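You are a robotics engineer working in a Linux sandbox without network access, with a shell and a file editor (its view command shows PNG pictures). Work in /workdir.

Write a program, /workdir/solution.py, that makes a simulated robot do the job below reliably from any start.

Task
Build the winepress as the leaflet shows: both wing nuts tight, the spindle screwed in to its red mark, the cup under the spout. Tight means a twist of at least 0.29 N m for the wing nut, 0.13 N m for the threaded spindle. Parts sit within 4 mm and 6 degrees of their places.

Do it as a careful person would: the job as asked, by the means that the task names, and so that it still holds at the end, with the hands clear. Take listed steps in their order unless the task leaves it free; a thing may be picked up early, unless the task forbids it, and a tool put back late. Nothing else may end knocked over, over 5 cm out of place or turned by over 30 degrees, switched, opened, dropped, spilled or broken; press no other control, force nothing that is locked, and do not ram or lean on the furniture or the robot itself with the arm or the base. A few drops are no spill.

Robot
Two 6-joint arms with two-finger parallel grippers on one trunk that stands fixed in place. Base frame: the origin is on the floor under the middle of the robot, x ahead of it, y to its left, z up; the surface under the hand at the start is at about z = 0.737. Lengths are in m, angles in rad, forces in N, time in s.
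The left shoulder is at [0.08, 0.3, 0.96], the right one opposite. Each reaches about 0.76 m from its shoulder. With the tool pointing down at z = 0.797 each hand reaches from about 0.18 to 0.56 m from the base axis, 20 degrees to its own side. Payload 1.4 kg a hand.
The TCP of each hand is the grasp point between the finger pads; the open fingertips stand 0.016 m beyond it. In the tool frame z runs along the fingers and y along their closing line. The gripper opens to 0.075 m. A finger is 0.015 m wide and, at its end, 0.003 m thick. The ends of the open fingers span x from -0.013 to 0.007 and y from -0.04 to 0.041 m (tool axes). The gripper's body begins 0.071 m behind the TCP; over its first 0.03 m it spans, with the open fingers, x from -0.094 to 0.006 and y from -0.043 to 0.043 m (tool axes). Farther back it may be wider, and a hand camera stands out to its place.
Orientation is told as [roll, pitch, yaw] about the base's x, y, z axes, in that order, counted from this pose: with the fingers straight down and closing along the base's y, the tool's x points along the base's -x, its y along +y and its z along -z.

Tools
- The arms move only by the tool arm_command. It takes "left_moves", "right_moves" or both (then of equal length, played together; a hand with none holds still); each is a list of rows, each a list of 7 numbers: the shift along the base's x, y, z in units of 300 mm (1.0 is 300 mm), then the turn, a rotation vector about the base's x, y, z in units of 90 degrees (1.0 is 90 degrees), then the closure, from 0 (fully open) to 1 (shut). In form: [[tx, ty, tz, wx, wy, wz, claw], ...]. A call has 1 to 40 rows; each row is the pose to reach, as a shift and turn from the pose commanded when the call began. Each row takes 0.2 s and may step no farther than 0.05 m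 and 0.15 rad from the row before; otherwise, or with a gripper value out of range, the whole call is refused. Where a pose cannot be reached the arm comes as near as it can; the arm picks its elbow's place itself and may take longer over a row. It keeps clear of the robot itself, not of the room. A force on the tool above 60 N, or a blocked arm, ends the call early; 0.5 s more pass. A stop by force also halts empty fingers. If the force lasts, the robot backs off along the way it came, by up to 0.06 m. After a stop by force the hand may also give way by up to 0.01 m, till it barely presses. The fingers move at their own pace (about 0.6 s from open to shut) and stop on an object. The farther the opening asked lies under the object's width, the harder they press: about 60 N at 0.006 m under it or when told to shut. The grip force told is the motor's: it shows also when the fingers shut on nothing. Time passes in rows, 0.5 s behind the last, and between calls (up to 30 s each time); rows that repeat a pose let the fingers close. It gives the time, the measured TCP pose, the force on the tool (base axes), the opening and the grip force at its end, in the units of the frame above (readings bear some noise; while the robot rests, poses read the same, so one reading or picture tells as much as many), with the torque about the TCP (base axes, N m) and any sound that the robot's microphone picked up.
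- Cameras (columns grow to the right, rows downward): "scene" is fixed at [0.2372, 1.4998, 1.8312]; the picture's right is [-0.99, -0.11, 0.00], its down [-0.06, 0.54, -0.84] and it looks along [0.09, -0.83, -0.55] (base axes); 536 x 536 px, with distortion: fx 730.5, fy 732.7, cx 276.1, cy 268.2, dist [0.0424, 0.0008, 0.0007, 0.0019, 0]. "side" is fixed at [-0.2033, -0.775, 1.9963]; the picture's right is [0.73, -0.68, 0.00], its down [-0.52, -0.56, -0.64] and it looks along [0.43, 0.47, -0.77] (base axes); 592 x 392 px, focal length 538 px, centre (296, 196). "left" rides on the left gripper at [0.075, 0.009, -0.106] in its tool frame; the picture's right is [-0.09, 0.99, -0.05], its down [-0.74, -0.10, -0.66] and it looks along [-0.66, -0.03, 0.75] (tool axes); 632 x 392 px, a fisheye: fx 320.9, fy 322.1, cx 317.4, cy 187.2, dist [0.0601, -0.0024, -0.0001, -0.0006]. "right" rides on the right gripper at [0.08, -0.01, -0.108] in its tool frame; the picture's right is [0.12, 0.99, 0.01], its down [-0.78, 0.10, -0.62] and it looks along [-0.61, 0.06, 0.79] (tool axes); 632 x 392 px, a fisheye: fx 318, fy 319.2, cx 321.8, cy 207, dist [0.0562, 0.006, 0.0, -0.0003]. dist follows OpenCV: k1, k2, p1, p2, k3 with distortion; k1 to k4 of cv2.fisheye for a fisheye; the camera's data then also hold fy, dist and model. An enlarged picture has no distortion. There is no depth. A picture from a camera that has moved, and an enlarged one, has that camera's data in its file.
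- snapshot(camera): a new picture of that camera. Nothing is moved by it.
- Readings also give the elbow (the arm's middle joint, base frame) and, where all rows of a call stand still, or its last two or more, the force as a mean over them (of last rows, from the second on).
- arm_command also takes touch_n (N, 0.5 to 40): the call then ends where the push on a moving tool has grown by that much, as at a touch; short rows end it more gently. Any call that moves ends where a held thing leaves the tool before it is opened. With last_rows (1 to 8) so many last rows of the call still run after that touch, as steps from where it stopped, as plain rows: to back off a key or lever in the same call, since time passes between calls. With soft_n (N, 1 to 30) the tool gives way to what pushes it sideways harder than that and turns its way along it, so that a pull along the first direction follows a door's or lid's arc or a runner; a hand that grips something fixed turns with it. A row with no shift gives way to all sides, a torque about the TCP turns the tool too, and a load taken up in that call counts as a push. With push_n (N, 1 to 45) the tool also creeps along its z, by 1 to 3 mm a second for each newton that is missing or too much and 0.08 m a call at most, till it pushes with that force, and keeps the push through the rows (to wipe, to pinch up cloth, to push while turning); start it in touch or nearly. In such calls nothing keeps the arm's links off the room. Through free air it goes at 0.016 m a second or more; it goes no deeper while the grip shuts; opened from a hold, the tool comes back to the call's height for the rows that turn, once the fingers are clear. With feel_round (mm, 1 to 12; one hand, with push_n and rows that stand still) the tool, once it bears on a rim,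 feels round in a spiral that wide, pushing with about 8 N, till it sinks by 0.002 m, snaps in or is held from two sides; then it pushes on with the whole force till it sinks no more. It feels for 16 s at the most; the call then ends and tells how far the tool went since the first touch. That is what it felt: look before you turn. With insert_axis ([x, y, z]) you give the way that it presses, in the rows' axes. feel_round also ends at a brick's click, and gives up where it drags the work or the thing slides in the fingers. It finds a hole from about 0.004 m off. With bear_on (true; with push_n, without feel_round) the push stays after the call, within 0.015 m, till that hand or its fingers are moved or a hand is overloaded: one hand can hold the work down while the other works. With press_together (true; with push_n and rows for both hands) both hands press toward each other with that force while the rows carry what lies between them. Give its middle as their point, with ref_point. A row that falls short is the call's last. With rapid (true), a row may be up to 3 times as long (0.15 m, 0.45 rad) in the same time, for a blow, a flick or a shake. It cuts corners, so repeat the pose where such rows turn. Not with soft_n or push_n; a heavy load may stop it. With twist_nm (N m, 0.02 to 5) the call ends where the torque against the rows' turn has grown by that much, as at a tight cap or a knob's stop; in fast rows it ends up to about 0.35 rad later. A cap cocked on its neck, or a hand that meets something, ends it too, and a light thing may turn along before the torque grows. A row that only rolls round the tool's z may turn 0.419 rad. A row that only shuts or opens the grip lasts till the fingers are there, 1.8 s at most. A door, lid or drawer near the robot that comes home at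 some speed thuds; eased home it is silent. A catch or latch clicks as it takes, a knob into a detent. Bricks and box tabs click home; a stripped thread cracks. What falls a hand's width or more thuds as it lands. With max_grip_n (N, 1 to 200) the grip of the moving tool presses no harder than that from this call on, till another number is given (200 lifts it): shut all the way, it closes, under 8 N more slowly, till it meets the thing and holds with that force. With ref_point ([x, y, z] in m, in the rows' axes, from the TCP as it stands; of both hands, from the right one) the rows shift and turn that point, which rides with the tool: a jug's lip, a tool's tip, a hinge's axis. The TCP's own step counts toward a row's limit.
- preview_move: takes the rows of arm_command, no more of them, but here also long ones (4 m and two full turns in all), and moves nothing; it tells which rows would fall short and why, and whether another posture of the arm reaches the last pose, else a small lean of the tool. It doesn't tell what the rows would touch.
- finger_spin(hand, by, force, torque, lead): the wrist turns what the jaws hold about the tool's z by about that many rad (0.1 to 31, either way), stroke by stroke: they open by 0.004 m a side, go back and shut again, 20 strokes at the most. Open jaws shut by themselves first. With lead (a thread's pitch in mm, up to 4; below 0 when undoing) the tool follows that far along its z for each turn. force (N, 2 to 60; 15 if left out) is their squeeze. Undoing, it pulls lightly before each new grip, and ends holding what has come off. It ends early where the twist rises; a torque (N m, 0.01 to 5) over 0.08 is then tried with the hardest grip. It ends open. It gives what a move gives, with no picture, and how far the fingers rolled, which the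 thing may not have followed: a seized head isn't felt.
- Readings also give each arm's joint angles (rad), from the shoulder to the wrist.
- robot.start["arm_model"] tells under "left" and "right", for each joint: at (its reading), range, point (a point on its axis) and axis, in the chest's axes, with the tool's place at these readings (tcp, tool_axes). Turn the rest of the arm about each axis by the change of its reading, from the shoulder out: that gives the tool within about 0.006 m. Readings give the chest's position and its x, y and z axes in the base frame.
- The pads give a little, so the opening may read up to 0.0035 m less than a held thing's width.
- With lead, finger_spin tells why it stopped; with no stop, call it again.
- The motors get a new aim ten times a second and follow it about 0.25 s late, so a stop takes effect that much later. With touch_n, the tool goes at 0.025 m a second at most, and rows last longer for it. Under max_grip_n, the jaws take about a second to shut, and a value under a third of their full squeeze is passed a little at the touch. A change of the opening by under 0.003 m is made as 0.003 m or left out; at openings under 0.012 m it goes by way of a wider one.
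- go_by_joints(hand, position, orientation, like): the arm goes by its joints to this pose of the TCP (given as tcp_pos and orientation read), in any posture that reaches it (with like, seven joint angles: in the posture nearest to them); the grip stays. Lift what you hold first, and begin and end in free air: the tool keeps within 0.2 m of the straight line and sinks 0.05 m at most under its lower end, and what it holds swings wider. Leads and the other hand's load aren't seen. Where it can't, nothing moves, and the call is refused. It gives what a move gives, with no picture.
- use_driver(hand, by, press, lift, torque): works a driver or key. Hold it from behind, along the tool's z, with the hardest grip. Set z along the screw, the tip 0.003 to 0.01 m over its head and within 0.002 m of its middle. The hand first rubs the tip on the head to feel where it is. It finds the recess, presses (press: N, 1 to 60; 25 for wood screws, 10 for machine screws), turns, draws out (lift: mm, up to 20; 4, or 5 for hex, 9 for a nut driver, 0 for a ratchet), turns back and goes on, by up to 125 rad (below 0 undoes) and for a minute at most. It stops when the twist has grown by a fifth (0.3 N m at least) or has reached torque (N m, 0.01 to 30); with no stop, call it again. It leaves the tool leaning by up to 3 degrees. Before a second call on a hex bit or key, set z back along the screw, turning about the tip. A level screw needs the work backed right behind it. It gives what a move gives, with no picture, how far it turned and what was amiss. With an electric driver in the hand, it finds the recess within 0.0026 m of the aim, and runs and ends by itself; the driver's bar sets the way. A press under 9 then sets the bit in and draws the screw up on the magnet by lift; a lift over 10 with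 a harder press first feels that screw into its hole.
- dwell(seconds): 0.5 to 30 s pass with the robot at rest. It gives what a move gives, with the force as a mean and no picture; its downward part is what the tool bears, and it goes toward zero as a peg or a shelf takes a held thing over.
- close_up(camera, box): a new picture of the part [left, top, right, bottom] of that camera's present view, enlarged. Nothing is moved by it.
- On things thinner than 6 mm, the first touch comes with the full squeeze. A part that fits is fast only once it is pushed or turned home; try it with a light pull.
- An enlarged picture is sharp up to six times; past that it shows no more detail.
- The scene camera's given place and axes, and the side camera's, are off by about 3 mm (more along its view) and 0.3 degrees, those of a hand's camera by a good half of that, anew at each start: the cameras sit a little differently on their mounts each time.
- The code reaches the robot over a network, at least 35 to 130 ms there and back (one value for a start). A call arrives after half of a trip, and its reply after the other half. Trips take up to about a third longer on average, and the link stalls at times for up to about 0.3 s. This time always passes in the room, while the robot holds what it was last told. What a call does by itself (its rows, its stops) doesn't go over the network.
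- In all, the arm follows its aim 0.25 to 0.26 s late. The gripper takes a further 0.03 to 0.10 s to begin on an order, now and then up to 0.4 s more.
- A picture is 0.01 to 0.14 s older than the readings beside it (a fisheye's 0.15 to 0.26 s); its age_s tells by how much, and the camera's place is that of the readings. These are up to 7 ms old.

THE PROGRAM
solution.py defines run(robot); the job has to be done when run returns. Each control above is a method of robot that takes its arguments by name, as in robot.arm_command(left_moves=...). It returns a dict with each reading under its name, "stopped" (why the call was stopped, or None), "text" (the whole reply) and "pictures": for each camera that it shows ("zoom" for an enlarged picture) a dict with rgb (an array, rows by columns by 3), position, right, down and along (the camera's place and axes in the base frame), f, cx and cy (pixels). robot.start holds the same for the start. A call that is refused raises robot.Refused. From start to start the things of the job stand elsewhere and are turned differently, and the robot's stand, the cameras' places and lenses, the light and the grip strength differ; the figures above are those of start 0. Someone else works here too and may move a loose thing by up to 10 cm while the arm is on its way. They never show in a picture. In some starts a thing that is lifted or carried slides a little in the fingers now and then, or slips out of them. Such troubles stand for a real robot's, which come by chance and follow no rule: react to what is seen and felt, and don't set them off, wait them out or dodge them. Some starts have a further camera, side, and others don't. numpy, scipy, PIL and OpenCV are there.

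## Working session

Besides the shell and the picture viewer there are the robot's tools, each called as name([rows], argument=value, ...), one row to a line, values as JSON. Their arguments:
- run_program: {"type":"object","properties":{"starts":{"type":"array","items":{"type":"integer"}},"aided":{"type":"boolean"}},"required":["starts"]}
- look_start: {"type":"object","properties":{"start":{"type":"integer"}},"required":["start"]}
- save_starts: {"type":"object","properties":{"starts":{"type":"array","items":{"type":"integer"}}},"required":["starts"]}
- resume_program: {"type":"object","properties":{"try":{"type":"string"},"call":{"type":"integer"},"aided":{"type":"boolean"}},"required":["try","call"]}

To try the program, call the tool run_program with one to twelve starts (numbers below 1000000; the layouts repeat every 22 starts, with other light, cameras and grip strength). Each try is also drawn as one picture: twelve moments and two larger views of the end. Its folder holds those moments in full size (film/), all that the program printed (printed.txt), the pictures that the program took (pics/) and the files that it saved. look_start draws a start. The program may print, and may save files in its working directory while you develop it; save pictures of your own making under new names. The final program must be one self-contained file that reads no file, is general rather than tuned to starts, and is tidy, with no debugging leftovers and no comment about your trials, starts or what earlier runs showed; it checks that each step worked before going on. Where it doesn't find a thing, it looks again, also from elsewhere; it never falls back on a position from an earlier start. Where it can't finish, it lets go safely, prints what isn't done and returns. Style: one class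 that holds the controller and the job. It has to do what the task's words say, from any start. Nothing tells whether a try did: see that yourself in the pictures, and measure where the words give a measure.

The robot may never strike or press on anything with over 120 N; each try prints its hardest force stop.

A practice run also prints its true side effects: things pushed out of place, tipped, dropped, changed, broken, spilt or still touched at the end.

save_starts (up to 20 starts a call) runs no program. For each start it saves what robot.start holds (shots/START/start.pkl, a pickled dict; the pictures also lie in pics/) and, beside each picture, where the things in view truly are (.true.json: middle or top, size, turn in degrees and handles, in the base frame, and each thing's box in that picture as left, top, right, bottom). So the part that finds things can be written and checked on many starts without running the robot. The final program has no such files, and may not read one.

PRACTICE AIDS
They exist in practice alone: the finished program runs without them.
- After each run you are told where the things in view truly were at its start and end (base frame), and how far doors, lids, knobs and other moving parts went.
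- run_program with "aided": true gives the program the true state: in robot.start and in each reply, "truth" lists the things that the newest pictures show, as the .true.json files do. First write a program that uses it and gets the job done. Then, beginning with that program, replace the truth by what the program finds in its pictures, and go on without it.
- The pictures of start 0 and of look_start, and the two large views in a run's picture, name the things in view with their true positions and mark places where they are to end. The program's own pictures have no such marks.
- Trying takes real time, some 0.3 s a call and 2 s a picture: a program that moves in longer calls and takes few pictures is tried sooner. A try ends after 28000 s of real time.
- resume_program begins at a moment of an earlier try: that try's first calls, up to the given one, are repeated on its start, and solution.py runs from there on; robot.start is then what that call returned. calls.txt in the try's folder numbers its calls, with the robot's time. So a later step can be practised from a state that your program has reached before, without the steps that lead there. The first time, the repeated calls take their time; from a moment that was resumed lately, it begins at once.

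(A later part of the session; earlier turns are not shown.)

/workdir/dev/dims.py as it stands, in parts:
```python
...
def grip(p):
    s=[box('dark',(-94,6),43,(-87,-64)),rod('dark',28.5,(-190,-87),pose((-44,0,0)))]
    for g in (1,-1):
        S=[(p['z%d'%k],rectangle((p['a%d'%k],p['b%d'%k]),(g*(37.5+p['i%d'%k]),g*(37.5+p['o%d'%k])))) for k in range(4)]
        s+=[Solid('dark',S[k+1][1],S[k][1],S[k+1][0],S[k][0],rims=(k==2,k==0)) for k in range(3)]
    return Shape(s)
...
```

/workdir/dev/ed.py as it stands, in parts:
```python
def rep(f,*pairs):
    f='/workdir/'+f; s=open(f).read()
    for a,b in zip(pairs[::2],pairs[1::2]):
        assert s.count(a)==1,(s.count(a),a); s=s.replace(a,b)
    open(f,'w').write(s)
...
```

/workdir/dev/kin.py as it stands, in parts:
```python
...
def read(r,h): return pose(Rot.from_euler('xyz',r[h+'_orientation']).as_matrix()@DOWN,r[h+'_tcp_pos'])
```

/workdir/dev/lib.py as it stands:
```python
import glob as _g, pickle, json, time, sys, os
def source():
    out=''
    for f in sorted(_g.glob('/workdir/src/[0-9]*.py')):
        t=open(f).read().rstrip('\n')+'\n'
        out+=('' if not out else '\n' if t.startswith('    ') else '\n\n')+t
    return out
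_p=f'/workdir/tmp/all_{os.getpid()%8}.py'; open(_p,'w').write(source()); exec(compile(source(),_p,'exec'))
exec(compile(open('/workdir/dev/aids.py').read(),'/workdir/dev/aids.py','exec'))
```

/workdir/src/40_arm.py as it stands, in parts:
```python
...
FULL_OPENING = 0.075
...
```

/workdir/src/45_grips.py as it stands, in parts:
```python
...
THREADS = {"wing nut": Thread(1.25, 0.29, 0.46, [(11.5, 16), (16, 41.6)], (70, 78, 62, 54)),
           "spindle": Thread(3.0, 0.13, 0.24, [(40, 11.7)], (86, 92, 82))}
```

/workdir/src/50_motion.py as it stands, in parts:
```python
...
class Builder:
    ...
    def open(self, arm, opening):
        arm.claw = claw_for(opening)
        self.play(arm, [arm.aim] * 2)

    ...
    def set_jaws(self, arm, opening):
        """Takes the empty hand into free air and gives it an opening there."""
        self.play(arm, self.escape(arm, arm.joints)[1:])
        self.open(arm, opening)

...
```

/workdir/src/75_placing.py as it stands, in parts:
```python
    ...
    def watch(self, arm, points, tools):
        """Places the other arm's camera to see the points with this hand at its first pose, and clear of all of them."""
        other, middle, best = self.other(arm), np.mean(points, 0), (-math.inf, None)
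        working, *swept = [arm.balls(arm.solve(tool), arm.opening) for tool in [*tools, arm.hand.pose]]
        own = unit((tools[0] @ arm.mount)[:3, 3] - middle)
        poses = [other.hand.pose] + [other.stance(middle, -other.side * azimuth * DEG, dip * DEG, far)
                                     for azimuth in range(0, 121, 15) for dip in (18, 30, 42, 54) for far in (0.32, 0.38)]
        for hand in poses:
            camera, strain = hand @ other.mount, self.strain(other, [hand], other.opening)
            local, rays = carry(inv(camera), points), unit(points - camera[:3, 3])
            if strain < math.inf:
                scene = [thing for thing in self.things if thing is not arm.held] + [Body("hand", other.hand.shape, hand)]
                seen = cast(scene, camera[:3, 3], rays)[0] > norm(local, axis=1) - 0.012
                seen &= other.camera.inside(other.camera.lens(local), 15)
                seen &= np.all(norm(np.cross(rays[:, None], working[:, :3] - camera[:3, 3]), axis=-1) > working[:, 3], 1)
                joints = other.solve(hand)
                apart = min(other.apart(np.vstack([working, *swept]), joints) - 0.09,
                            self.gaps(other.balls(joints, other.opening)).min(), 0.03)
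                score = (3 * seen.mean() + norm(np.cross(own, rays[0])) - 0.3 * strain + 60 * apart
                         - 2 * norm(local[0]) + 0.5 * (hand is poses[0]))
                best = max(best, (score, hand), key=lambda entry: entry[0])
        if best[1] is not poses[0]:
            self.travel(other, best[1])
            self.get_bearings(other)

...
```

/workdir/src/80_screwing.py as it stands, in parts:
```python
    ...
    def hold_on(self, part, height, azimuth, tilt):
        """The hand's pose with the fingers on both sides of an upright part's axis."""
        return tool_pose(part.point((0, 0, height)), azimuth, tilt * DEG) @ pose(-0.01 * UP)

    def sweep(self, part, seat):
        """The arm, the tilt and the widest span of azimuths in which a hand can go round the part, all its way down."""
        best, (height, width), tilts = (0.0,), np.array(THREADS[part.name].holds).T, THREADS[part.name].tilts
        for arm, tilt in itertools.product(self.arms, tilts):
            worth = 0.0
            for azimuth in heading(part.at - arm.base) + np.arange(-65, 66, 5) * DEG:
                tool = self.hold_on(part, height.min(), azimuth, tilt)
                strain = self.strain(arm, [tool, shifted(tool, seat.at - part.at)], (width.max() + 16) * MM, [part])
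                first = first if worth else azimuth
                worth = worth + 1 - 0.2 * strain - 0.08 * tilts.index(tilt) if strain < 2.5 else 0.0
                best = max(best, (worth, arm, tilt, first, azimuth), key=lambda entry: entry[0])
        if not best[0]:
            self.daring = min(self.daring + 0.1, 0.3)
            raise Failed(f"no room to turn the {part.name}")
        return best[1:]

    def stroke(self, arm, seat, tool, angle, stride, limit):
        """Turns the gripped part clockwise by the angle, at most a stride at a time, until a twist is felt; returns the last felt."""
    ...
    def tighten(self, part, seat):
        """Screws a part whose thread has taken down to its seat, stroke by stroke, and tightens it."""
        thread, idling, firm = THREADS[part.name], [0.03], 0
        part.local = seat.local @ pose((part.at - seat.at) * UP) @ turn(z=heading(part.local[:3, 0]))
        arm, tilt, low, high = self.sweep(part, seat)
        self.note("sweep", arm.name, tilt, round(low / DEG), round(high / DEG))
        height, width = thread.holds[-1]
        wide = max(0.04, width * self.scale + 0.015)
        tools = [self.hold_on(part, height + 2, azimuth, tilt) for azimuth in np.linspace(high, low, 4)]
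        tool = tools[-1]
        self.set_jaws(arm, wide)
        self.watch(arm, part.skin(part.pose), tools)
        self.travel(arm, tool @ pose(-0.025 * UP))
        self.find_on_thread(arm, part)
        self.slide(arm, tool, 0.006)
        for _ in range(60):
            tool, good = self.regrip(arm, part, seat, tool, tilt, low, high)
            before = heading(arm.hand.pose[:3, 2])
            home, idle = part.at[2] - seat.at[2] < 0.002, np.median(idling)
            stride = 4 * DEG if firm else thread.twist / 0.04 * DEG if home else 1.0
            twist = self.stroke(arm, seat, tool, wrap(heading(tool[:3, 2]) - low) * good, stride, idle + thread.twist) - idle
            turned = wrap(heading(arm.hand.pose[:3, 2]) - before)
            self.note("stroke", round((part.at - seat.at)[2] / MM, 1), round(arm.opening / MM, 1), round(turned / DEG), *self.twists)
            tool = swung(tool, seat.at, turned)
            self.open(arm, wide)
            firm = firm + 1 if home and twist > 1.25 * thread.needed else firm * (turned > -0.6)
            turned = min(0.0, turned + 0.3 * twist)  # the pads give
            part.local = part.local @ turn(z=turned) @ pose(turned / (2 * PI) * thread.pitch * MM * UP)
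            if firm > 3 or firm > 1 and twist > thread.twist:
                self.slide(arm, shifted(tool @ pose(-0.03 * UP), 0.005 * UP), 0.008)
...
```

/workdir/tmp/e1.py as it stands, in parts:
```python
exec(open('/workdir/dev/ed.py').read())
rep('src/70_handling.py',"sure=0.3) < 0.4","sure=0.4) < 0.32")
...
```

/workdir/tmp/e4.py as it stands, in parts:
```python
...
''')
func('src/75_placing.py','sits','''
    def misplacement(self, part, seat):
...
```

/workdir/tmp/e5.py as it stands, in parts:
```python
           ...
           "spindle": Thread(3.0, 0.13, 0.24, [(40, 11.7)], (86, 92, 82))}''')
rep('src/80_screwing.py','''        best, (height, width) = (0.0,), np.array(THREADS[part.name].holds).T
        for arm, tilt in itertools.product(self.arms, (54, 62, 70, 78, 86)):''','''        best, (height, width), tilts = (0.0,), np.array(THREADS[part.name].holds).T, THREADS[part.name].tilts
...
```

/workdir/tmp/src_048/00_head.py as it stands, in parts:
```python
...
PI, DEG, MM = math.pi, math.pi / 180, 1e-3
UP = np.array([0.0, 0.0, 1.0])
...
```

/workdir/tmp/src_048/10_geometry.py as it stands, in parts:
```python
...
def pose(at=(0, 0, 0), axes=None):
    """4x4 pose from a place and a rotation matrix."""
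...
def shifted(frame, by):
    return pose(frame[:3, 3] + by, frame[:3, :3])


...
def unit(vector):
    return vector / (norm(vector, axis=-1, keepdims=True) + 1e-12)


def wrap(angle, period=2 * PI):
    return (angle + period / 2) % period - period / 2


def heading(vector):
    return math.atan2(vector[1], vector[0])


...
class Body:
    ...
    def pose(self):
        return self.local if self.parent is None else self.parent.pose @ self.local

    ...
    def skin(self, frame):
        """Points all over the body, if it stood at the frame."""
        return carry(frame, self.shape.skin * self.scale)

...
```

```bash
cd /workdir && cat src/70_handling.py src/90_job.py
```

```text
    # ------------------------------------------------------------ choosing how to hold a part

    def ways_to_hold(self, part, path, seated=False, among=None):
        """For each arm and grip that can take the part through the poses of a path: the least strain, and the part's turn."""
        found, saved = {}, (part.parent, part.local)
        threaded = seated and part.name in THREADS
        for angle in np.linspace(0, 2 * PI, 24 if threaded else TURNS.get(part.name, 2), endpoint=False):
            frames = [frame @ turn(z=angle) for frame in path]
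            part.parent, part.local = None, frames[-1]
            for arm, grip in itertools.product(self.arms, GRIPS[part.name]) if among is None else among:
                stages = frames[:-1] + [shifted(frames[-1], seated * grip.above * MM * UP)]
                stages += [frames[-1] @ turn(z=-FIRST_TURN)] * threaded
                tools = [stage @ grip.tool(self.scale) for stage in stages]
                strain = self.strain(arm, tools, grip.opening(self.scale, 3 if seated else 4.5), [part] * seated)
                strain += grip.cost + 0.4 * self.mishaps[arm, grip]
                if strain < found.get((arm, grip), [math.inf])[0]:
                    found[arm, grip] = strain, turn(z=angle)
        part.parent, part.local = saved
        return found

    def ways_to_lift(self, part, frame, among=None):
        return self.ways_to_hold(part, [shifted(frame, 0.025 * UP), frame], among=among)

    def ways_to_seat(self, part, path):
        return self.ways_to_hold(part, [shifted(path[0].pose, 0.01 * UP), path[-1].pose], True)

    def plan(self, parts, ends):
        """The easiest move that takes one of the parts to its seat in one of the ways that serve there."""
        return min([Move(strain + ends[way][0], *way, part, part.pose @ spin, ends[way][1]) for part in parts
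                    for way, (strain, spin) in self.ways_to_lift(part, part.pose, ends).items()], default=Move())

    def free_spots(self, part, like, lean=0.0):
        """Random poses in which the part could be laid on the table: as is usual or as in the given one, but for a lean."""
        flats = list(rests(part.name, self.scale, True))
        if part.name != "stave":
            flats = [flats[0], min(flats, key=lambda rest: abs(rest[2, 2] - like[2, 2]))]
        points = np.c_[self.random.uniform(self.bounds[0] + 0.035, [0.1, self.bounds[1, 1]], (1500, 2)), np.zeros(1500)]
        for point in carry(self.press.pose, points):
            first, second = [turn(z=angle) for angle in self.random.uniform(0, 2 * PI, 2)]
            frame = pose(point) @ first @ turn(x=lean) @ second @ self.random.choice(flats)
            skin = part.skin(frame)
            if (abs(point[1]) < 0.5 and carry(inv(self.press.pose), skin)[:, 0].min() > self.bounds[0, 0]
                    and self.gaps(skin, [part, self.table]).min() > 0.018):
                yield shifted(frame, bool(lean) * (point[2] - skin[:, 2].min()) * UP)

    def some(self, ways):
        """A few of each arm's ways to hold a part, drawn by lot; the easier ones more often."""
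        drawn = sorted(ways, key=lambda way: ways[way][0] ** 2 * self.random.random())
        return [way for arm in self.arms for way in [way for way in drawn if way[0] is arm][:5]]

    def stopover(self, part, starts, ends):
        """A move that lays the part down elsewhere; at best where it can be taken up in one of the ways of the ends."""
        moves, serving = [], 0
        for spot in itertools.islice(self.free_spots(part, part.pose), 1200 // TURNS.get(part.name, 2)):
            onward = [strain + ends[way][0] for way, (strain, _) in self.ways_to_lift(part, spot, self.some(ends)).items()]
            for way, (strain, spin) in self.ways_to_lift(part, spot, self.some(starts) * bool(onward or not serving)).items():
                cost = strain + starts[way][0] + min(onward, default=20) + 2 * norm(spot[:3, 3] - part.at)
                moves.append(Move(cost, *way, part, part.pose @ starts[way][1], spot @ spin))
                serving += bool(onward)
            if serving > 40:
                break
        return min(moves, default=Move())

    def handover(self, part, starts, ends):
        """A move that holds the part up for the other arm to take it over in one of the ways of the ends."""
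        moves = []
        for _ in range(800 // TURNS.get(part.name, 2)):
            spot = pose(self.random.uniform((0.35, -0.3, 0.9), (0.6, 0.3, 1.05))) @ turn(z=self.random.uniform(0, 2 * PI))
            if self.gaps(part.skin(spot), [part]).min() < 0.04:
                continue
            gives, takes = [self.ways_to_lift(part, spot, self.some(ways)) for ways in (starts, ends)]
            for give, take in itertools.product(gives, takes):
                first, second = [way[0].solve(spot @ ways[way][1] @ way[1].tool(self.scale)) for way, ways in ((give, gives), (take, takes))]
                apart = give[0].apart(take[0].balls(second, 0.04), first) if give[0] is not take[0] else 0
                if apart > 0.035:
                    cost = starts[give][0] + gives[give][0] + takes[take][0] + ends[take][0] + 0.1 / apart
                    then = Move(cost, *take, part, spot @ takes[take][1], ends[take][1])
                    moves.append(Move(cost, *give, part, part.pose @ starts[give][1], spot @ gives[give][1], then))
        return min(moves, default=Move())

    def detour(self, part, ends):
        """The easiest move after which a part that cannot go straight to its seat can be held anew."""
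        starts = self.ways_to_lift(part, part.pose, list(itertools.product(self.arms, GRIPS[part.name] + rough_grips(part))))
        move = Move()
        for enough in np.linspace(3.5, 9, 12):
            if starts and ends and move.strain > enough:
                move = min(move, self.stopover(part, starts, ends))
                if move.strain > 6 and "ring" in part.name:
                    move = min(move, self.handover(part, starts, ends))
        return move

    # ------------------------------------------------------------ taking parts up and laying them down

    def in_hand(self, arm, loose=1.0):
        """Covariance of the held part's pose between the fingers."""
        pivot = np.clip(0.2 / arm.held.radius, 3, 10)
        return spread(np.array([2, 1.5, 2]) * loose, np.array([0.4, 1, 0.4]) * pivot * loose, inv(arm.held.local) @ pose(0.008 * UP))

    def sight(self, arm, part, doubt):
        """Finds a part, with what it stands in, within some millimetres of where it was last seen."""
        base, doubts = part.parent if part.parent in self.things else part, {part: spread(0.3, 0.8)}
        group, views, other = [base] + [thing for thing in self.things if thing.parent is base], [self.shoot(arm)], self.other(arm)
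        if other.held:
            doubts[part] = self.in_hand(other, doubt / 5)
            views.append(self.shoot(other))
        elif base is not self.press:
            doubts[base] = level_spread(base, doubt, doubt / len(group) ** 0.5)
        marks = [thing for thing in self.things if thing in (self.press, *group) and thing not in doubts]
        if self.look(views, doubts, marks, doubt * MM, 0.55) < 0.42:
            self.misses.append((part.name, part.middle))
            part.attach(other.hand if other.held else None)
            raise Failed(f"the {part.name} is not where it was")

    def pick(self, move):
        """Takes a part up and sees how it sits in the hand."""
        arm, grip, part = move.arm, move.grip, move.part
        part.local = part.local @ turn(z=heading((inv(part.pose) @ move.start)[:3, 0]))
        arm.grip, tool = grip, grip.tool(self.scale)
        back = unit(UP - (part.pose @ tool)[:3, 2])
        self.set_jaws(arm, grip.opening(self.scale))
        self.travel(arm, shifted(part.pose @ tool, 0.05 * back))
        self.sight(arm, part, 5)
        self.settle(arm, shifted(part.pose @ tool, 0.025 * back), 2 * MM, 1)
        self.sight(arm, part, 2.5)
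        goal = part.pose @ tool
        lowered = carry(goal, arm.hand.shape.corners * MM) - np.arange(0.25, 12, 0.5)[:, None, None] * MM * UP
        spare = 0.5 * MM * np.cumprod(self.gaps(lowered, [part]).min(1) > 0).sum()
        if grip.sink:  # the fingers' lowest corners go down to what the part lies on, right under the point that is gripped
            lean = np.clip(7 * goal[2, 0], -3.5, 3.5) * MM * unit(goal[:3, 0] * [1, 1, 0])
            goal = shifted(goal, lean - min(spare - 1.5 * MM, grip.sink * MM) * UP)
        self.settle(arm, goal, 1.2 * MM, 3)
        if norm(arm.lag) > 0.005:
            raise Failed(f"the fingers do not get around the {part.name}")
        if spare < grip.sink * MM:
            self.slide(arm, shifted(goal, -3 * MM * UP), 0.002)
        local = inv(arm.hand.pose) @ part.pose
        exact = grip.rough is None
        self.open(arm, exact * grip.width * self.scale - 0.01)
        self.note("closed", round(arm.opening / MM, 1), round(grip.width * self.scale / MM, 1), tw(offset(arm.hand.pose, part.pose @ tool)))
        if not (-4.5 * MM < arm.opening - grip.width * self.scale < 4.5 * MM if exact else arm.grips):
            raise Failed(f"the {part.name} is not properly between the fingers")
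        slotted = part.name == "stave" and part.parent is self.press
        part.parent, part.local, arm.held, arm.lay = arm.hand, local, part, move.start
        if self.other(arm).held:
            self.release(self.other(arm), 8)
            self.rest(self.other(arm))
        if slotted:
            self.draw_out(arm)
        else:
            self.slide(arm, shifted(arm.hand.pose, 0.03 * UP), 0.007)
        arm.trim(0.6)
        if exact and self.look([self.shoot(arm)], {part: self.in_hand(arm)}, reach=0.008) < 0.3:
            raise Failed(f"the {part.name} is not seen in the hand")
        self.note("in hand", tw(offset(np.eye(4), part.local @ tool)))

    def wiggle(self, arm, tool, phase, rise=0.0):
        """Takes the held part once round a small circle about a pose of the hand, turning it to and fro."""
        axis, swing = carry(tool, arm.held.local[:3, 3]), 0.0018 / arm.held.radius
        tools = [shifted(swung(tool, axis, swing * math.sin(angle + phase)), rot(angle * UP) @ [0.0015, 0, rise * angle / (2 * PI)])
                 for angle in np.linspace(0, 2 * PI, 8)]
        self.play(arm, map(arm.solve, tools + [shifted(tool, rise * UP)]))

    def draw_out(self, arm):
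        """Wiggles the held stave out of its slot; if the foot ring comes along, both are set down again."""
        stave, start = arm.held, arm.hand.pose
        for turns in range(4):
            self.wiggle(arm, shifted(start, 0.004 * turns * UP), 2 * turns, 0.004)
        self.slide(arm, shifted(start, 0.028 * UP), 0.005)
        if self.look([self.shoot(arm)], {}, self.fitted("foot ring") + [self.press], sure=0.4) < 0.32:
            self.slide(arm, start, 0.003)
            self.release(arm)
            stave.attach(self.press)
            raise Failed("the stave sticks in its slot")

    def hand_for(self, arm, frame):
        """The hand's pose that puts the held part at the frame."""
        return frame @ inv(arm.held.local)

    def release(self, arm, spare=4):
        """Lets go of the held part and backs off."""
        if norm(arm.lag) > 0.002:  # the arm first stops pressing
            self.play(arm, [arm.joints])
        if arm.held.parent is arm.hand:
            arm.held.attach(None)
        opening, arm.held, arm.grip = arm.grip.opening(self.scale, spare), None, None
        self.open(arm, opening)
        self.slide(arm, shifted(arm.hand.pose, 0.025 * unit(UP - arm.hand.pose[:3, 2])), 0.008)

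    def touchdown(self, arm, frame):
        """The hand's pose that sets the held part on the table at a frame, as nearly as its turn in the fingers allows."""
        planned, part = frame @ arm.grip.tool(self.scale), arm.held
        for share in (1, 0.75, 0.5, 0.25, 0):
            tool = nudged(planned, share * offset(planned, self.hand_for(arm, frame)))
            tool = shifted(tool, (self.table.at[2] - part.skin(tool @ part.local)[:, 2].min()) * UP)
            if self.feasible(arm, tool):
                return tool
        return planned

    def lay_down(self, arm, frame):
        """Lays the held part on the table."""
        part = arm.held
        self.travel(arm, shifted(self.touchdown(arm, frame), 0.025 * UP))
        self.look([self.shoot(arm)], {part: self.in_hand(arm, 0.6)} if arm.grip.rough is None else {}, [self.press])
        tool = self.touchdown(arm, frame)
        self.settle(arm, shifted(tool, 0.008 * UP), 1.5 * MM, 2)
        self.slide(arm, shifted(tool, -0.004 * UP), 0.002)
        self.release(arm, 8)
        part.local = shifted(frame, (part.at - frame[:3, 3]) * [1, 1, 0])

    def lay_aside(self, arm):
        """Lays the held part back where it lay, or else nearby.

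        If its grip does not let it lie flat, it stays in the hand for another try; after that it is laid down edge first."""
        part, back = arm.held, [arm.lay] * int(arm.lay[2, 3] < self.table.at[2] + 0.015)
        for lean in (0, 9 * DEG, 16 * DEG, 22 * DEG)[:self.mishaps[arm, arm.grip]]:
            ways = ((spot, self.ways_to_lift(part, spot, [(arm, arm.grip)]))
                    for spot in itertools.chain(back, self.free_spots(part, arm.lay, lean)))
            moves = (Move(strain + 3 * norm(spot[:3, 3] - part.at), end=spot @ spin)
                     for spot, way in ways for strain, spin in way.values())
            move = min(itertools.islice(moves, 30), default=None)
            if move:
                self.lay_down(arm, move.end)
                break

    def draw_near(self, ring):
        """Hooks the fingertips into a ring that cannot be gripped where it lies, and draws it toward the robot."""
        moves = []
        for arm, tilt, roll, slant in itertools.product(self.arms, range(36, 61, 4), (-1, -0.5, 0, 0.5, 1), np.linspace(-0.8, 0.8, 9)):
            azimuth = heading(ring.at - arm.base)
            way = -rot((azimuth + slant) * UP)[:, 0]
            tip = ring.point(ring.shape.high * UP) + 36 * self.scale * way + 0.003 * UP
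            tool = tool_pose(tip, azimuth, tilt * DEG) @ pose(-0.016 * UP) @ turn(z=roll)
            skin = np.vstack([ring.skin(shifted(ring.pose, far * way)) for far in (0.025, 0.05)])
            room = self.gaps(skin, [ring, self.table]).min()
            strain = self.strain(arm, [shifted(tool, far * way - 0.008 * UP) for far in (0, 0.05)], 0, [ring])
            moves.append(Move(strain + 2 * abs(slant) + 0.03 * tilt - 150 * min(room, 0.015), arm, start=tool, end=shifted(tool, 0.055 * way)))
        move = min(moves)
        if move.strain == math.inf:
            raise Failed(f"the {ring.name} is out of reach")
        self.set_jaws(move.arm, 0)
        self.travel(move.arm, shifted(move.start @ pose(-0.02 * UP), 0.02 * UP))
        self.sight(move.arm, ring, 5)
        self.settle(move.arm, move.start, 2 * MM, 2)
        for tool, height in ((move.start, -0.011), (move.end, -0.011), (move.end, 0.02)):
            self.slide(move.arm, shifted(tool, height * UP), 0.005)
        ring.local = shifted(ring.local, 0.9 * (move.end - move.start)[:3, 3])

    def loose(self, name):
        """The parts of that name that are next in line: strays on the press, then those in the rack, then other strays."""
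        parts = [part for part in self.named(name) if part.parent is not self.press or name not in COUNTS]
        if not parts:
            raise Failed(f"no {name} is found")
        return ([part for part in parts if norm((part.middle - self.press.at)[:2]) < 0.11]
                or [part for part in parts if part.parent] or parts)

    def fetch(self, parts, path):
        """Takes up one of the parts in a way that serves for its path into the press, if need be by way of other places."""
        name, ends = parts[0].name, self.ways_to_seat(parts[0], path)
        for arm in self.arms:
            if arm.held and (arm, arm.grip) in ends:
                return Move(0, arm, arm.grip, arm.held, end=ends[arm, arm.grip][1])
        if name in ROUGH and not parts[0].parent:
            parts = [self.look_closer(self.plan(parts, ends).part or parts[0])]
        for stops in range(5):
            move, detour = self.plan(parts, ends), Move()
            if move.strain > 3.5 + 3 * stops:
                detour = next((each for each in (self.detour(part, ends) for part in parts) if each.arm), detour)
            self.note("plan", name, *[f"{m.strain:.1f} {m.arm.name} {m.grip.azimuth} {m.grip.tilt} {m.grip.above};" if m.arm else "-;" for m in (move, detour)])
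            if move < detour:
                self.pick(move)
                return move
            if detour.then:
                self.pick(detour)
                self.travel(detour.arm, self.hand_for(detour.arm, detour.end))
                self.look([self.shoot(detour.arm)], {detour.part: self.in_hand(detour.arm)}, [self.press])
                self.settle(detour.arm, self.hand_for(detour.arm, detour.end), 2 * MM, 2)
                self.pick(detour.then)
                return detour.then
            if detour.arm:
                self.pick(detour)
                self.lay_down(detour.arm, detour.end)
            elif ends and "ring" in name:
                self.draw_near(parts[0])
            else:
                break
            parts = [self.look_closer(detour.part or parts[0])]
        self.daring = min(self.daring + 0.1, 0.3)
        raise Failed(f"no way to take the {name} to its place")
    # ------------------------------------------------------------ the job

    def install(self, parts, *path):
        """Puts one of the parts into the press along a path of frames, unless one sits there already; returns that part."""
        seat = path[-1]
        part = next((part for part in parts if self.sits(part, seat)), None)
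        if not part:
            move = self.fetch(parts, path)
            self.put(move.arm, [Body("gate", None, gate.local @ move.end, gate.parent) for gate in path])
            part = move.part
        part.attach(self.press)
        if part.name not in THREADS:
            play = np.array([1, 1, 0, 0, 0, 1]) * (part.name not in ("beam", "stave"))
            part.local = inv(self.press.pose) @ nudged(seat.pose, play * self.misplacement(part, seat))
        return part

    def fitted(self, name):
        return [part for part in self.named(name) if part.parent is self.press]

    def set_foot_ring(self):
        self.install(self.loose("foot ring"), *[self.press.spot(0, 0, z, PI / 2) for z in (STUD_TOP, CONE_TOP, TRAY_TOP)])

    def set_stave(self, number):
        """Fills a slot, the far ones first; if that takes a grip for which the rack leaves no room, by way of a nearer slot."""
        foot = self.fitted("foot ring")[0]
        slot, *others = [[foot.spot(*slot_frame(k)[:2, 3], z, k * 36 * DEG) for z in (FOOT_HEIGHT, SLOT_FLOOR)]
                         for k in (5, 4, 6, 3, 7, 2, 8, 1, 9, 0)[number:]]
        if self.standing_in(slot):
            return
        parked = [stave for other in others for stave in self.standing_in(other)]
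        staves = parked if len(parked) == 1 else self.loose("stave")
        ends = self.ways_to_seat(staves[0], slot)
        least, relay = self.plan(staves, ends).strain, None
        for other in others * bool(least > 3.5 and not parked):
            onward = self.ways_to_lift(staves[0], other[1].pose, ends)
            if onward:
                strain = (min(onward[way][0] + ends[way][0] for way in onward)
                          + self.plan(staves, self.ways_to_seat(staves[0], other)).strain)
                least, relay = (strain, other) if strain < least else (least, relay)
        self.install([self.install(staves, *relay)] if relay else staves, *slot)

    def standing_in(self, slot):
        """The stave in a slot, as a list; it is taken to stand square there."""
        staves = [stave for stave in self.named("stave") if norm(stave.middle - slot[1].point(stave.shape.middle)) < 0.006]
        for stave in staves:
            stave.parent, stave.local = self.press, inv(self.press.pose) @ slot[1].pose
        return staves

    def set_top_ring(self):
        self.install(self.loose("top ring"), *[self.press.spot(0, 0, z, PI / 2) for z in (STAVE_TOP, STAVE_TOP - GROOVE)])

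    def set_plate(self):
        """Lowers the plate through both rings, and sees whether it has pushed the upper one aside."""
        top, foot = self.fitted("top ring")[0], self.fitted("foot ring")[0]
        self.install(self.loose("plate"), top.spot(0, 0, TOP_HEIGHT), foot.spot(0, 0, FOOT_HEIGHT), self.press.spot(0, 0, TRAY_TOP, PI / 2))
        self.inspect(self.arms[0], {top: level_spread(top, 1.5, 0.3, 0.05)})

    def set_beam(self):
        self.install(self.loose("beam"), *[self.press.spot(0, 0, z, PI / 2) for z in (STUD_TOP, SHOULDER)])

    def set_screw(self, name, y, top, taken, home):
        """Starts a threaded part, unless it is on its thread already, and screws it home."""
        top, taken, home = [self.press.spot(0, y, z) for z in (top, taken, home)]
        started = [part for part in self.fitted(name) if norm(part.at - home.at) < 0.03]
        part = started[0] if started else self.install(self.loose(name), top, taken)
        if part not in self.tight:
            self.tighten(part, home)

    def set_nut(self, side):
        self.set_screw("wing nut", side * POST_Y, STUD_TOP, STUD_TOP - 6, SHOULDER + BEAM_HEIGHT)

    def set_spindle(self):
        bush = SHOULDER + BUSH_TOP
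        self.set_screw("spindle", 0, bush, bush - 10, bush - RED_MARK)

    def set_cup(self):
        self.install(self.loose("cup"), *[self.press.spot(x, 0, BOARD_TOP) for x in (CUP_X - 24, CUP_X)])

    def steps(self):
        return [("find the parts", self.survey), ("set the foot ring", self.set_foot_ring),
                *[(f"set stave {k + 1}", functools.partial(self.set_stave, k)) for k in range(10)],
                ("look over the staves", self.survey), ("set the top ring", self.set_top_ring),
                ("set the plate", self.set_plate), ("keep the top ring centred", self.set_top_ring), ("set the beam", self.set_beam),
                ("tighten the left wing nut", lambda: self.set_nut(1)), ("tighten the right wing nut", lambda: self.set_nut(-1)),
                ("screw in the spindle", self.set_spindle), ("set the cup", self.set_cup),
                ("look over the finished press", self.survey)]

    def withdraw(self):
        """Lays down what a hand holds, and takes both hands clear."""
        for arm in sorted(self.arms, key=lambda arm: (bool(arm.held), arm.hand.at[2])):
            self.mishaps[arm, arm.grip] += 1
            if arm.held:
                self.lay_aside(arm)
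            elif arm.grips or arm.squeeze > 3:
                self.open(arm, arm.opening + 0.014)
            self.rest(arm, 0.4)
            if not arm.held:
                arm.grip = None
                arm.anchor()

    def build(self):
        """Takes the steps in their order; after a setback it withdraws, looks over the table and tries again."""
        steps, number, setbacks, upset = self.steps(), 0, collections.Counter(), False
        while number < len(steps) and setbacks[number] < 8:
            what, step = steps[number]
            try:
                if upset:
                    self.withdraw()
                    if step != self.survey:
                        self.survey()
                step()
                self.note("DONE", what)
                number, upset, self.daring = number + 1, False, 0.0
            except Exception as trouble:  # whatever went wrong, a held part has to be laid down safely
                print(f"Trying to {what}: {trouble}.")
                if not isinstance(trouble, Failed): __import__("traceback").print_exc(file=__import__("sys").stdout)  # dev
                setbacks[number] += 1
                number, upset = (1, False) if isinstance(trouble, Undone) else (number, True)
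        if steps[number:]:
            with contextlib.suppress(Failed, self.robot.Refused):
                self.withdraw()
            print("Not done: " + ", ".join(what for what, _ in steps[number:]) + ".")


def run(robot):
    Builder(robot).build()
```

```bash
cd /workdir && cat src/50_motion.py src/45_grips.py
```

```text
# ---------------------------------------------------------------- the controller and the job

class Failed(Exception):
    """A step did not come out as it should."""


class Undone(Failed):
    """What an earlier step did holds no longer."""


@dataclasses.dataclass
class Move:
    """An arm takes a part, standing at a start pose, by a grip; the end is its next pose, or its turn at its seat."""
    strain: float = math.inf
    arm: Arm = None
    grip: Grip = None
    part: Body = None
    start: np.ndarray = None
    end: np.ndarray = None
    then: "Move" = None  # the other arm's move, if it takes the part over in the air

    def __lt__(self, other):
        return self.strain < other.strain


class Builder:
    """Finds the parts, moves the arms and builds the press."""

    REST = np.array([0.0, 0.0, 1.76, 1.38, 0.0, 0.0])  # high above the table, the camera looking down on it

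    def __init__(self, robot):
        self.robot = robot
        self.arms = [Arm(name, robot.start) for name in ("left", "right")]
        self.press = Body("press", SHAPES["press"], pose((0.55, 0, 0.737)))
        self.table = Body("table", SHAPES["table"], parent=self.press)
        self.trunk = Body("trunk", SHAPES["trunk"], pose(robot.start["chest position"]))
        self.things, self.scale = [self.press], MM
        self.bounds = np.array([[-0.3, -0.9], [0.5, 0.9]])  # of the table top, in the press's x and y
        self.surveys = 0
        self.misses = []  # names and places of parts that were not there at a closer look
        self.mishaps = collections.Counter()  # how often each arm has had a setback with each grip
        self.daring = 0.0  # by what share the margins of room and reach are cut, where no way was found with them
        self.tight = []  # the parts that are screwed home
        self.random = np.random.default_rng(0)

    # ------------------------------------------------------------ moving

    def other(self, arm):
        return self.arms[arm is self.arms[0]]

    def play(self, arm, route):
        """Takes the arm through joint angles, a row each."""
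        poses, stopped = arm.commands(route), ""
        while poses and not stopped:
            turns = [rotvec(command @ inv(arm.command)) for command in poses[:40]]
            count = next((k + 1 for k, vector in enumerate(turns) if norm(vector) > 2.7), len(turns))
            rows = [[*(command - arm.command)[:3, 3] / 0.3, *vector / (PI / 2), arm.claw]
                    for command, vector in zip(poses[:count], turns)]
            reply = self.robot.arm_command(**{arm.name + "_moves": np.array(rows).tolist()})
            for each in self.arms:
                each.update(reply)
            arm.command, poses = poses[count - 1], poses[count:]
            stopped = reply["text"] if reply["stopped"] or "out of reach" in reply["text"] else ""
        if stopped and reply["stopped"]:  # both arms are now commanded to where they are
            for each in self.arms:
                each.command, each.aim = each.read, each.joints
        elif norm(arm.lag) < 0.006 and norm(arm.aim - arm.joints) < 0.12:
            stopped = ""
        elif stopped:
            arm.anchor()
        if arm.held and ("left the tool" in stopped or arm.grip.width > 5 and not arm.grips):
            lost, arm.held = arm.held, None
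            lost.attach(None)  # it may be stuck here, or back where it lay
            self.things.append(Body(lost.name, lost.shape, arm.lay, scale=lost.scale))
            raise Failed(f"the {lost.name} slipped out of the fingers")
        if stopped and "left the tool" not in stopped:  # fingers that slide off a fixed part do no harm
            raise Failed(f"the {arm.name} arm was stopped on its way")

    def slide(self, arm, goal, step=0.012):
        """Moves the hand straight to a pose, by about the given step a row."""
        self.play(arm, map(arm.solve, line(arm.place(arm.aim), goal, step) + [goal]))

    def settle(self, arm, goal, within=1.0 * MM, tries=4):
        """Brings the hand, or what it holds, to a pose in free air as exactly as the joints allow."""
        point, lever = (np.eye(4), 0.02) if arm.held is None else (arm.held.local, 0.5 * arm.held.radius)
        droop = arm.droop
        for _ in range(tries):
            error = offset(arm.hand.pose @ point, goal @ point)
            if math.hypot(norm(error[:3]), lever * norm(error[3:])) < within:
                break
            arm.trim(0.85 if norm(arm.lag) > 0.003 else 0.5)
            self.slide(arm, goal, 0.002 + 0.15 * norm(error[:3]))
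            if norm(arm.force) > 22 and norm(arm.lag) > 0.003:
                arm.droop = droop
                raise Failed(f"the {arm.name} hand meets something")

    def open(self, arm, opening):
        arm.claw = claw_for(opening)
        self.play(arm, [arm.aim] * 2)

    # ------------------------------------------------------------ finding ways

    def gaps(self, balls, ignore=()):
        """How far each ball or point is from the things, the table, the trunk and the walls at the table's far and right ends."""
        points, radii = balls[..., :3].reshape(-1, 3), balls[..., 3:].sum(-1).ravel()
        over = carry(inv(self.press.pose), points)[:, :2]
        gaps = np.minimum(over[:, 1] - self.bounds[0, 1], (self.bounds[1] + [0, 0.1] - over).min(1)) + 0.02
        for body in self.things + [self.table, self.trunk]:
            if body not in ignore:
                gaps = np.minimum(gaps, body.distance(points, radii + 0.03))
        return (gaps - radii).reshape(balls.shape[:-1])

    def clearance(self, arm, route):
        """For each set of joint angles: how near arm, hand and load come to anything else."""
        load = None if arm.held is None else arm.held.skin(arm.held.local)
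        balls = np.array([arm.balls(joints, arm.opening, load) for joints in route])
        return np.minimum(self.gaps(balls, [arm.held]).min(1), self.other(arm).apart(balls) - 0.04).clip(None, 0.03)

    def strain(self, arm, tools, opening, ignore=()):
        """How awkward a series of hand poses is: infinite if one is out of reach or too near to something."""
        route, slack = [], 1.0
        for tool in tools:
            route.append(arm.solve(tool))
            slack = min(slack, arm.slack(route[-1]) + 0.1 * self.daring)
            if slack < 0.04:
                return math.inf
        balls = np.array([arm.balls(joints, opening) for joints in route])
        wanted = np.clip(0.15 * norm(balls[0, :, :3] - tools[0][:3, 3], axis=1), 0.004, 0.02)
        room = min(1.0, (self.gaps(balls, ignore) / wanted).min() + self.daring)
        return 0.1 / slack + 0.3 / room + 0.2 * (route[0][0] ** 2 + route[0][4] ** 2) if room > 0.25 else math.inf

    def feasible(self, arm, tool):
        """Whether a hand that holds a part can just get to a pose."""
        joints = arm.solve(tool)
        return arm.slack(joints) > -0.04 and self.gaps(arm.balls(joints, arm.opening), [arm.held]).min() > -0.0035

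    def escape(self, arm, joints):
        """Joint angles that lead in short steps from these into free air."""
        route, ways = [joints], unit(np.array([way for way in np.ndindex(3, 3, 3) if way != (1, 1, 1)]) - 1.0)
        room, count = self.clearance(arm, route)[0], 1
        ways = np.r_[ways, [-arm.forward(joints)[:3, 2]]]
        while room < 0.027 and count < 6 and len(route) < 20:
            tool = arm.forward(route[-1])
            lines = [[arm.inverse(shifted(tool, 0.014 * (k + 1) * way)) for k in range(count)] for way in ways]
            rooms = self.clearance(arm, np.vstack(lines)).reshape(-1, count)
            free = (rooms.min(1) > min(room, 0.006) - 0.001) & [arm.slack(steps[-1]) > 0 for steps in lines]
            gains = (rooms[:, -1] - room + 0.002 * ways[:, 2]) * free
            if gains.max() > 0.0003:
                route, room, count = route + lines[gains.argmax()], rooms[gains.argmax(), -1], 1
            else:
                count += 2
        return route

    def route(self, arm, goal):
        """Joint angles, a row apart, that lead clear of everything to the goal's: as far as free air goes, and the rest."""
        out, back = self.escape(arm, arm.joints), self.escape(arm, goal)[::-1]
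        ends = np.array([out[-1], back[0]])
        room = self.clearance(arm, ends) - 0.003
        above = np.c_[ends[:, 0], np.tile(self.REST[1:4], (2, 1)), ends[:, 4:]]
        for attempt in range(150):
            wild = min(1.0, attempt / 25)
            vias = ends + (above - ends) * self.random.uniform(0, wild, (2, 1))
            vias[:, 1] -= self.random.uniform(0, 0.8 * wild, 2)
            vias += self.random.normal(0, 0.003 * attempt, (2, 6))
            route = arm.paced([ends[0], *np.clip(vias, *arm.limits.T), ends[1]])
            places = np.array([arm.forward(joints)[:3, 3] for joints in route])
            needed = np.min([room[end] + 0.15 * norm(places - places[end], axis=1) for end in (0, -1)], 0)
            if np.all(self.clearance(arm, route) >= np.minimum(needed, 0.025 - 0.00008 * attempt)):
                return out[1:] + route[1:], back[1:]
        raise Failed(f"no free way for the {arm.name} arm")

    def travel(self, arm, goal):
        """Takes the arm through free air to a pose, or to a set of joint angles; the other arm makes way if need be."""
        joints, other, load = goal if goal.ndim == 1 else arm.solve(goal), self.other(arm), arm.held
        if arm.slack(joints) < -0.1:
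            raise Failed(f"a pose is out of the {arm.name} arm's reach")
        for attempt in range(3):
            if goal.ndim > 1 and not other.held and (attempt or other.apart(arm.balls(joints, arm.opening)) < 0.07):
                self.rest(other, 0.7)
            try:
                for leg in filter(None, self.route(arm, np.clip(joints, *arm.limits.T))):
                    self.play(arm, leg + leg[-1:] * 3)
                    self.note("   leg", arm.lag / MM)
                    if norm(arm.lag) > 0.035:
                        raise Failed(f"the {arm.name} arm is caught")
                    arm.trim(0.85 if norm(arm.lag) > 0.007 else 0.5)
                return
            except Failed as trouble:
                self.note("travel:", trouble)
                if attempt == 2 or arm.held is not load:
                    raise

    def set_jaws(self, arm, opening):
        """Takes the empty hand into free air and gives it an opening there."""
        self.play(arm, self.escape(arm, arm.joints)[1:])
        self.open(arm, opening)

    def rest(self, arm, swing=0.3):
        """Lifts the arm out of the way, swung outward by the given angle."""
        joints = self.REST + [arm.side * swing, 0, 0, 0, 0, 0]
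        if norm(joints - arm.joints) > 0.1:
            self.travel(arm, joints)
# ---------------------------------------------------------------- ways to hold the parts (millimetres and degrees)

@dataclasses.dataclass(eq=False)
class Grip:
    """A point of a part that lies between the pads, and the direction of the fingers."""
    at: tuple
    azimuth: float
    tilt: float
    width: float
    depth: float = 8  # of the point, from the fingers' ends
    spare: float = 8  # room on each side while the jaws are open
    cost: float = 0
    sink: float = 0  # so much deeper the fingers go where there is room
    above: float = 0  # so far above its seat the part is let go
    rough: np.ndarray = None  # for a grip in which the part may turn: the level frame in which the direction counts

    def tool(self, scale):
        """The hand's pose in the part's frame."""
        frame = pose(np.array(self.at) * scale, self.rough)
        return frame @ tool_pose((0, 0, 0), self.azimuth * DEG, self.tilt * DEG) @ pose((self.depth - 16) * MM * UP)

    def opening(self, scale, spare=None):
        return min(self.width * scale + 2 * (spare or self.spare) * MM, FULL_OPENING)


def wall_grips(radius, width, angles, lowest, tilts):
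    """Grips across a round wall; the fingers reach down to the lowest height."""
    return [Grip((radius * math.cos(angle * DEG), radius * math.sin(angle * DEG),
                  lowest + 8 * math.cos(tilt * DEG) + 6 * abs(math.sin(tilt * DEG))), angle + way, tilt, width, above=1.5)
            for angle in angles for way in (90, -90) for tilt in tilts]


TILTS = (-30, -15, 0, 15, 25, 32, 38, 43, 48, 53, 58, 64, 70, 76)
GRIPS = {
    "foot ring": wall_grips(57.4, 22.3, range(36, 145, 18), 3.5, TILTS),
    "top ring": wall_grips(57.4, 22.1, [0], 3.5, TILTS),
    "stave": [Grip((0, 0, 65), azimuth, tilt, width, 11, 6, cost) for tilt in TILTS
              for azimuth, width, cost in ((0, 10, 0.0), (90, 26, 0.1))]
             + [Grip((-7, 0, 66), 0, tilt, 10, 7, 6, 0.4) for tilt in TILTS[6:]]
             + [Grip((-9, 0, 66), 0, tilt, 10, 5, 6, 0.5) for tilt in (70, 76, 80)]
             + [Grip((0, 0, 73), 90, tilt, 26, 6, 6, 1.2, above=8) for tilt in TILTS[4:]]
             + [Grip((0, 0, 65), 90, tilt, 26, 0, 6, 0.7, sink=7) for tilt in range(54, 100, 8)],
    "plate": [Grip((0, 0, 49), 0, tilt, 25.8, above=1.5) for tilt in TILTS]
             + [Grip((0, 0, 52), 0, tilt, 25.8, 6, cost=0.06 * above, above=above) for tilt in TILTS[5:11] for above in (6, 14)],
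    "beam": [Grip((0, 0, 15.5 + 5 * math.cos(tilt * DEG) + 6 * abs(math.sin(tilt * DEG))), azimuth, tilt, 26.6, 5)
             for azimuth in range(0, 180, 15) for tilt in TILTS],
    "wing nut": [Grip((0, 0, 16.4), 90, tilt, 41.6, 0, sink=7) for tilt in (-25, 0, 25, *range(40, 150, 8))],
    "spindle": [Grip((0, 0, 45), 90, tilt, 11.7, 3, sink=7) for tilt in range(54, 140, 8)],
    "cup": [Grip((0, 0, 26), 0, tilt, 50.5, 12, above=1.5) for tilt in TILTS]
           + [Grip((0, y, 37), 0, tilt, 3, 3, cost=0.6, above=1.5) for y in (23.8, -23.8) for tilt in TILTS[5:12]],
}

# For moving a part about the table: a point of it, its width there, and the azimuths in which the fingers meet it squarely.
ROUGH = {"wing nut": [((0, 0, 14.5), 41.6, (90, 270)), ((14, 0, 12), 26, (0, 180)), ((-14, 0, 12), 26, (0, 180))],
         "spindle": [((0, 0, 62), 24, (90, 270)), ((20, 0, HANDLE_Z), 20, (0, 180)), ((-20, 0, HANDLE_Z), 20, (0, 180))],
         "stave": [((0, 0, 37.5), 40, (70, 110, 250, 290))]}


def rough_grips(part):
    """Grips from all sides on a part as it lies now."""
    level = (inv(part.pose) @ turn(z=heading(np.cross(UP, part.pose[:3, 2]) + 0.3 * part.pose[:3, 0])))[:3, :3]
    return [Grip(at, azimuth + skew, tilt, width, 0, cost=0.4 + abs(skew) / 20, sink=8, rough=level)
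            for at, width, azimuths in ROUGH.get(part.name, []) for azimuth in azimuths
            for skew in (0, -22, 22) for tilt in (0, 18, 32, 40, 46)]


# In how many turns about its axis a part is alike.
TURNS = {"top ring": 24, "plate": 24, "cup": 24}
LOOSE_FITS = ("foot ring", "top ring", "plate", "cup")  # these are not centred by their seats
FIRST_TURN = 70 * DEG  # by this much a thread has taken


@dataclasses.dataclass
class Thread:
    """How a part is screwed home: its pitch (mm), the twists (N m) that it needs and that it gets, and the holds on it.

    A hold is a height on the part and its width there; the holds take turns every quarter of the way round."""
    pitch: float
    needed: float
    twist: float
    holds: list
    tilts: tuple  # of the fingers, at which they clear the rest of the part


THREADS = {"wing nut": Thread(1.25, 0.29, 0.46, [(11.5, 16), (16, 41.6)], (70, 78, 62, 54)),
           "spindle": Thread(3.0, 0.13, 0.24, [(40, 11.7)], (86, 92, 82))}
```

```bash
cd /workdir && cp -r src tmp/src_049 && cat > tmp/e50.py <<'EOF'
exec(open('/workdir/dev/ed.py').read())
rep('src/45_grips.py', '''    tilts: tuple  # of the fingers, at which they clear the rest of the part
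''', '''    tilts: tuple  # of the fingers, at which they clear the rest of the part

    def opening(self, scale):
        """Of the jaws, while they go back round the part."""
        return min(self.holds[-1][1] * scale + 0.028, FULL_OPENING)
''')
rep('src/80_screwing.py',
'''        """The arm, the tilt and the widest span of azimuths in which a hand can go round the part, all its way down."""
        best, (height, width), tilts = (0.0,), np.array(THREADS[part.name].holds).T, THREADS[part.name].tilts
        for arm, tilt in itertools.product(self.arms, tilts):''',
'''        """The arm, the tilt and a wide span of azimuths in which a hand can go round the part, all its way down."""
        best, thread = (0.0,), THREADS[part.name]
        for arm, tilt in itertools.product(self.arms, thread.tilts):''',
'''                tool = self.hold_on(part, height.min(), azimuth, tilt)
                strain = self.strain(arm, [tool, shifted(tool, seat.at - part.at)], (width.max() + 16) * MM, [part])''',
'''                tool = self.hold_on(part, thread.holds[0][0], azimuth, tilt)
                strain = self.strain(arm, [tool, shifted(tool, seat.at - part.at)], thread.opening(self.scale), [part])''',
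'''0.08 * tilts.index(tilt)''', '''0.08 * thread.tilts.index(tilt)''',
'''        return best[1:]
''', '''        _, arm, tilt, low, high = best
        spare = max(0.0, high - low - 1.85) / 2
        return arm, tilt, low + spare, high - spare
''',
'''        height, width = thread.holds[-1]
        wide = max(0.04, width * self.scale + 0.015)
        tools = [self.hold_on(part, height + 2, azimuth, tilt) for azimuth in np.linspace(high, low, 4)]
        tool = tools[-1]
''', '''        tools = [self.hold_on(part, thread.holds[-1][0] + 2, azimuth, tilt) for azimuth in np.linspace(high, low, 4)]
        tool, wide = tools[-1], thread.opening(self.scale)
''',
'''        self.watch(arm, part.skin(part.pose), tools)
''', '''        self.watch(arm, part.skin(part.pose), tools + [tool @ pose(-0.03 * UP)])
''',
'''        for _ in range(60):
            tool, good''', '''        for count in range(60):
            tool, good''',
'''            twist = self.stroke(arm, seat, tool, wrap(heading(tool[:3, 2]) - low) * good, stride, idle + thread.twist) - idle
''', '''            pushed = shifted(tool, -0.005 * (count < 3 and not home) * UP)  # a thread that has barely taken could climb off
            twist = self.stroke(arm, seat, pushed, wrap(heading(tool[:3, 2]) - low) * good, stride, idle + thread.twist) - idle
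''')
rep('src/75_placing.py', 'for dip in (18, 30, 42, 54) for far in (0.32, 0.38)]', 'for dip in range(6, 55, 12) for far in (0.32, 0.38, 0.45)]')
rep('src/70_handling.py', '''        back = unit(UP - (part.pose @ tool)[:3, 2])
        self.set_jaws(arm, grip.opening(self.scale))
''', '''        self.set_jaws(arm, grip.opening(self.scale))
        back = self.way_in(arm, part.pose @ tool)
''',
'''    def pick(self, move):
''', '''    def way_in(self, arm, tool):
        """The direction from which the hand comes to a pose: from behind and above, more steeply where room is short."""
        ways = [unit(UP - share * tool[:3, 2]) for share in (1, 0.6, 0.3, 0)]
        return next((way for way in ways if self.strain(arm, [shifted(tool, 0.05 * way)], arm.opening) < math.inf), ways[0])

    def pick(self, move):
''')
EOF
python3 tmp/e50.py && cat dev/p1.py | head -60; cat tmp/both.sh
```

```text
exec(open('/workdir/dev/lib.py').read())
def world(i):
    b=restore(f'/workdir/state/survey{i}.pkl'); s=b.scale
    for rack in b.named('full rack'):
        rack.name='rack'; rack.shape=SHAPES['rack']; b.things+=[Body('stave',SHAPES['stave'],pose(s*np.array(p)),rack,s) for p in RACK_PLACES]
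    return b
def main(i):
    b=world(i); P=b.press; t=time.time(); out=[]
    Builder.note=lambda *a,**k:None
    def pick(m):
        g=m.grip; out.append(f"{m.arm.name[0]}{g.tilt}{'^%d'%g.above if g.above else ''}{'~' if g.rough is not None else ''}"+(f":{m.strain:.0f}" if m.strain>3 else '')); m.part.parent=None; m.part.local=m.start; b.cur=m.part
    def lay(arm,f): b.cur.local=f; out[-1]+='>'
    def put(arm,path): b.cur.local=path[-1].pose; b.cur.attach(P)
    def tighten(part,seat):
        a,tilt,lo,hi=b.sweep(part,seat); out.append(f'({a.name[0]}{tilt},{(hi-lo)/DEG:.0f})'); part.local=seat.local
    b.pick,b.lay_down,b.put,b.tighten,b.look_closer=pick,lay,put,tighten,lambda p:p
    b.survey=b.set_jaws=b.travel=b.slide=b.settle=b.open=lambda *a:None
    b.hand_for=lambda *a: out.append('=') if out[-1]!='=' else None
    b.sight=lambda *a: out.append('drag')
    for what,step in b.steps()[1:]:
        if 'stave' not in what or what.endswith(' 1'): out.append(what.split()[-1][:3].upper() if 'stave' not in what else 'ST')
        try: step()
        except Failed as e:
            out.append('!!'+str(e)[:14])
            if 'cup' not in what: break
    print(i,' '.join(out),f'{time.time()-t:.0f}s',flush=True)
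if 'p1' in sys.argv[0]:
    for i in map(int,sys.argv[1:]): main(i)
export OMP_NUM_THREADS=1 OPENBLAS_NUM_THREADS=1
cd /workdir; (python3 $1 $2 > tmp/o1.txt 2>&1 & python3 $1 $3 > tmp/o2.txt 2>&1; wait); cat tmp/o1.txt tmp/o2.txt | sed 's/  */ /g; s/\. / /g'
```

```bash
cd /workdir && timeout 570 bash tmp/both.sh dev/p1.py "0 1 2 3 4 5 6 7 8" "9 10 11 12 13 14 15 16 17" | cut -c1-330
```

```text
Traceback (most recent call last):
 File "/workdir/dev/p1.py", line 28, in <module>
 for i in map(int,sys.argv[1:]): main(i)
 ~~~~^^^
 File "/workdir/dev/p1.py", line 22, in main
 try: step()
 ~~~~^^
 File "/workdir/tmp/all_1.py", line 2296, in set_plate
 self.inspect(self.arms[0], {top: level_spread(top, 1.5, 0.3, 0.05)})
 ~~~~~~~~~~~~^^^^^^^^^^^^^^^^^^^^^^^^^^^^^^^^^^^^^^^^^^^^^^^^^^^^^^^^
 File "/workdir/dev/aids.py", line 141, in g
 if not isinstance(s.robot,Counting): return f(s,*a,**k)
 ~^^^^^^^^^^
 File "/workdir/tmp/all_1.py", line 2021, in inspect
 views = [self.shoot(each, part.middle - 0.01 * UP, part.radius + 0.025) for each in (arm, self.other(arm))]
 ~~~~~~~~~~^^^^^^^^^^^^^^^^^^^^^^^^^^^^^^^^^^^^^^^^^^^^^^^^^^^^
 File "/workdir/tmp/all_1.py", line 1649, in shoot
 picture = self.robot.close_up(camera=arm.name, box=[*map(float, np.r_[middle - half, middle + half])])
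 ^^^^^^^^^^^^^^^^^^^
AttributeError: 'NoneType' object has no attribute 'close_up'
Traceback (most recent call last):
 File "/workdir/dev/p1.py", line 28, in <module>
 for i in map(int,sys.argv[1:]): main(i)
 ~~~~^^^
 File "/workdir/dev/p1.py", line 22, in main
 try: step()
 ~~~~^^
 File "/workdir/tmp/all_2.py", line 2296, in set_plate
 self.inspect(self.arms[0], {top: level_spread(top, 1.5, 0.3, 0.05)})
 ~~~~~~~~~~~~^^^^^^^^^^^^^^^^^^^^^^^^^^^^^^^^^^^^^^^^^^^^^^^^^^^^^^^^
 File "/workdir/dev/aids.py", line 141, in g
 if not isinstance(s.robot,Counting): return f(s,*a,**k)
 ~^^^^^^^^^^
 File "/workdir/tmp/all_2.py", line 2021, in inspect
 views = [self.shoot(each, part.middle - 0.01 * UP, part.radius + 0.025) for each in (arm, self.other(arm))]
 ~~~~~~~~~~^^^^^^^^^^^^^^^^^^^^^^^^^^^^^^^^^^^^^^^^^^^^^^^^^^^^
 File "/workdir/tmp/all_2.py", line 1649, in shoot
 picture = self.robot.close_up(camera=arm.name, box=[*map(float, np.r_[middle - half, middle + half])])
 ^^^^^^^^^^^^^^^^^^^
AttributeError: 'NoneType' object has no attribute 'close_up'
```

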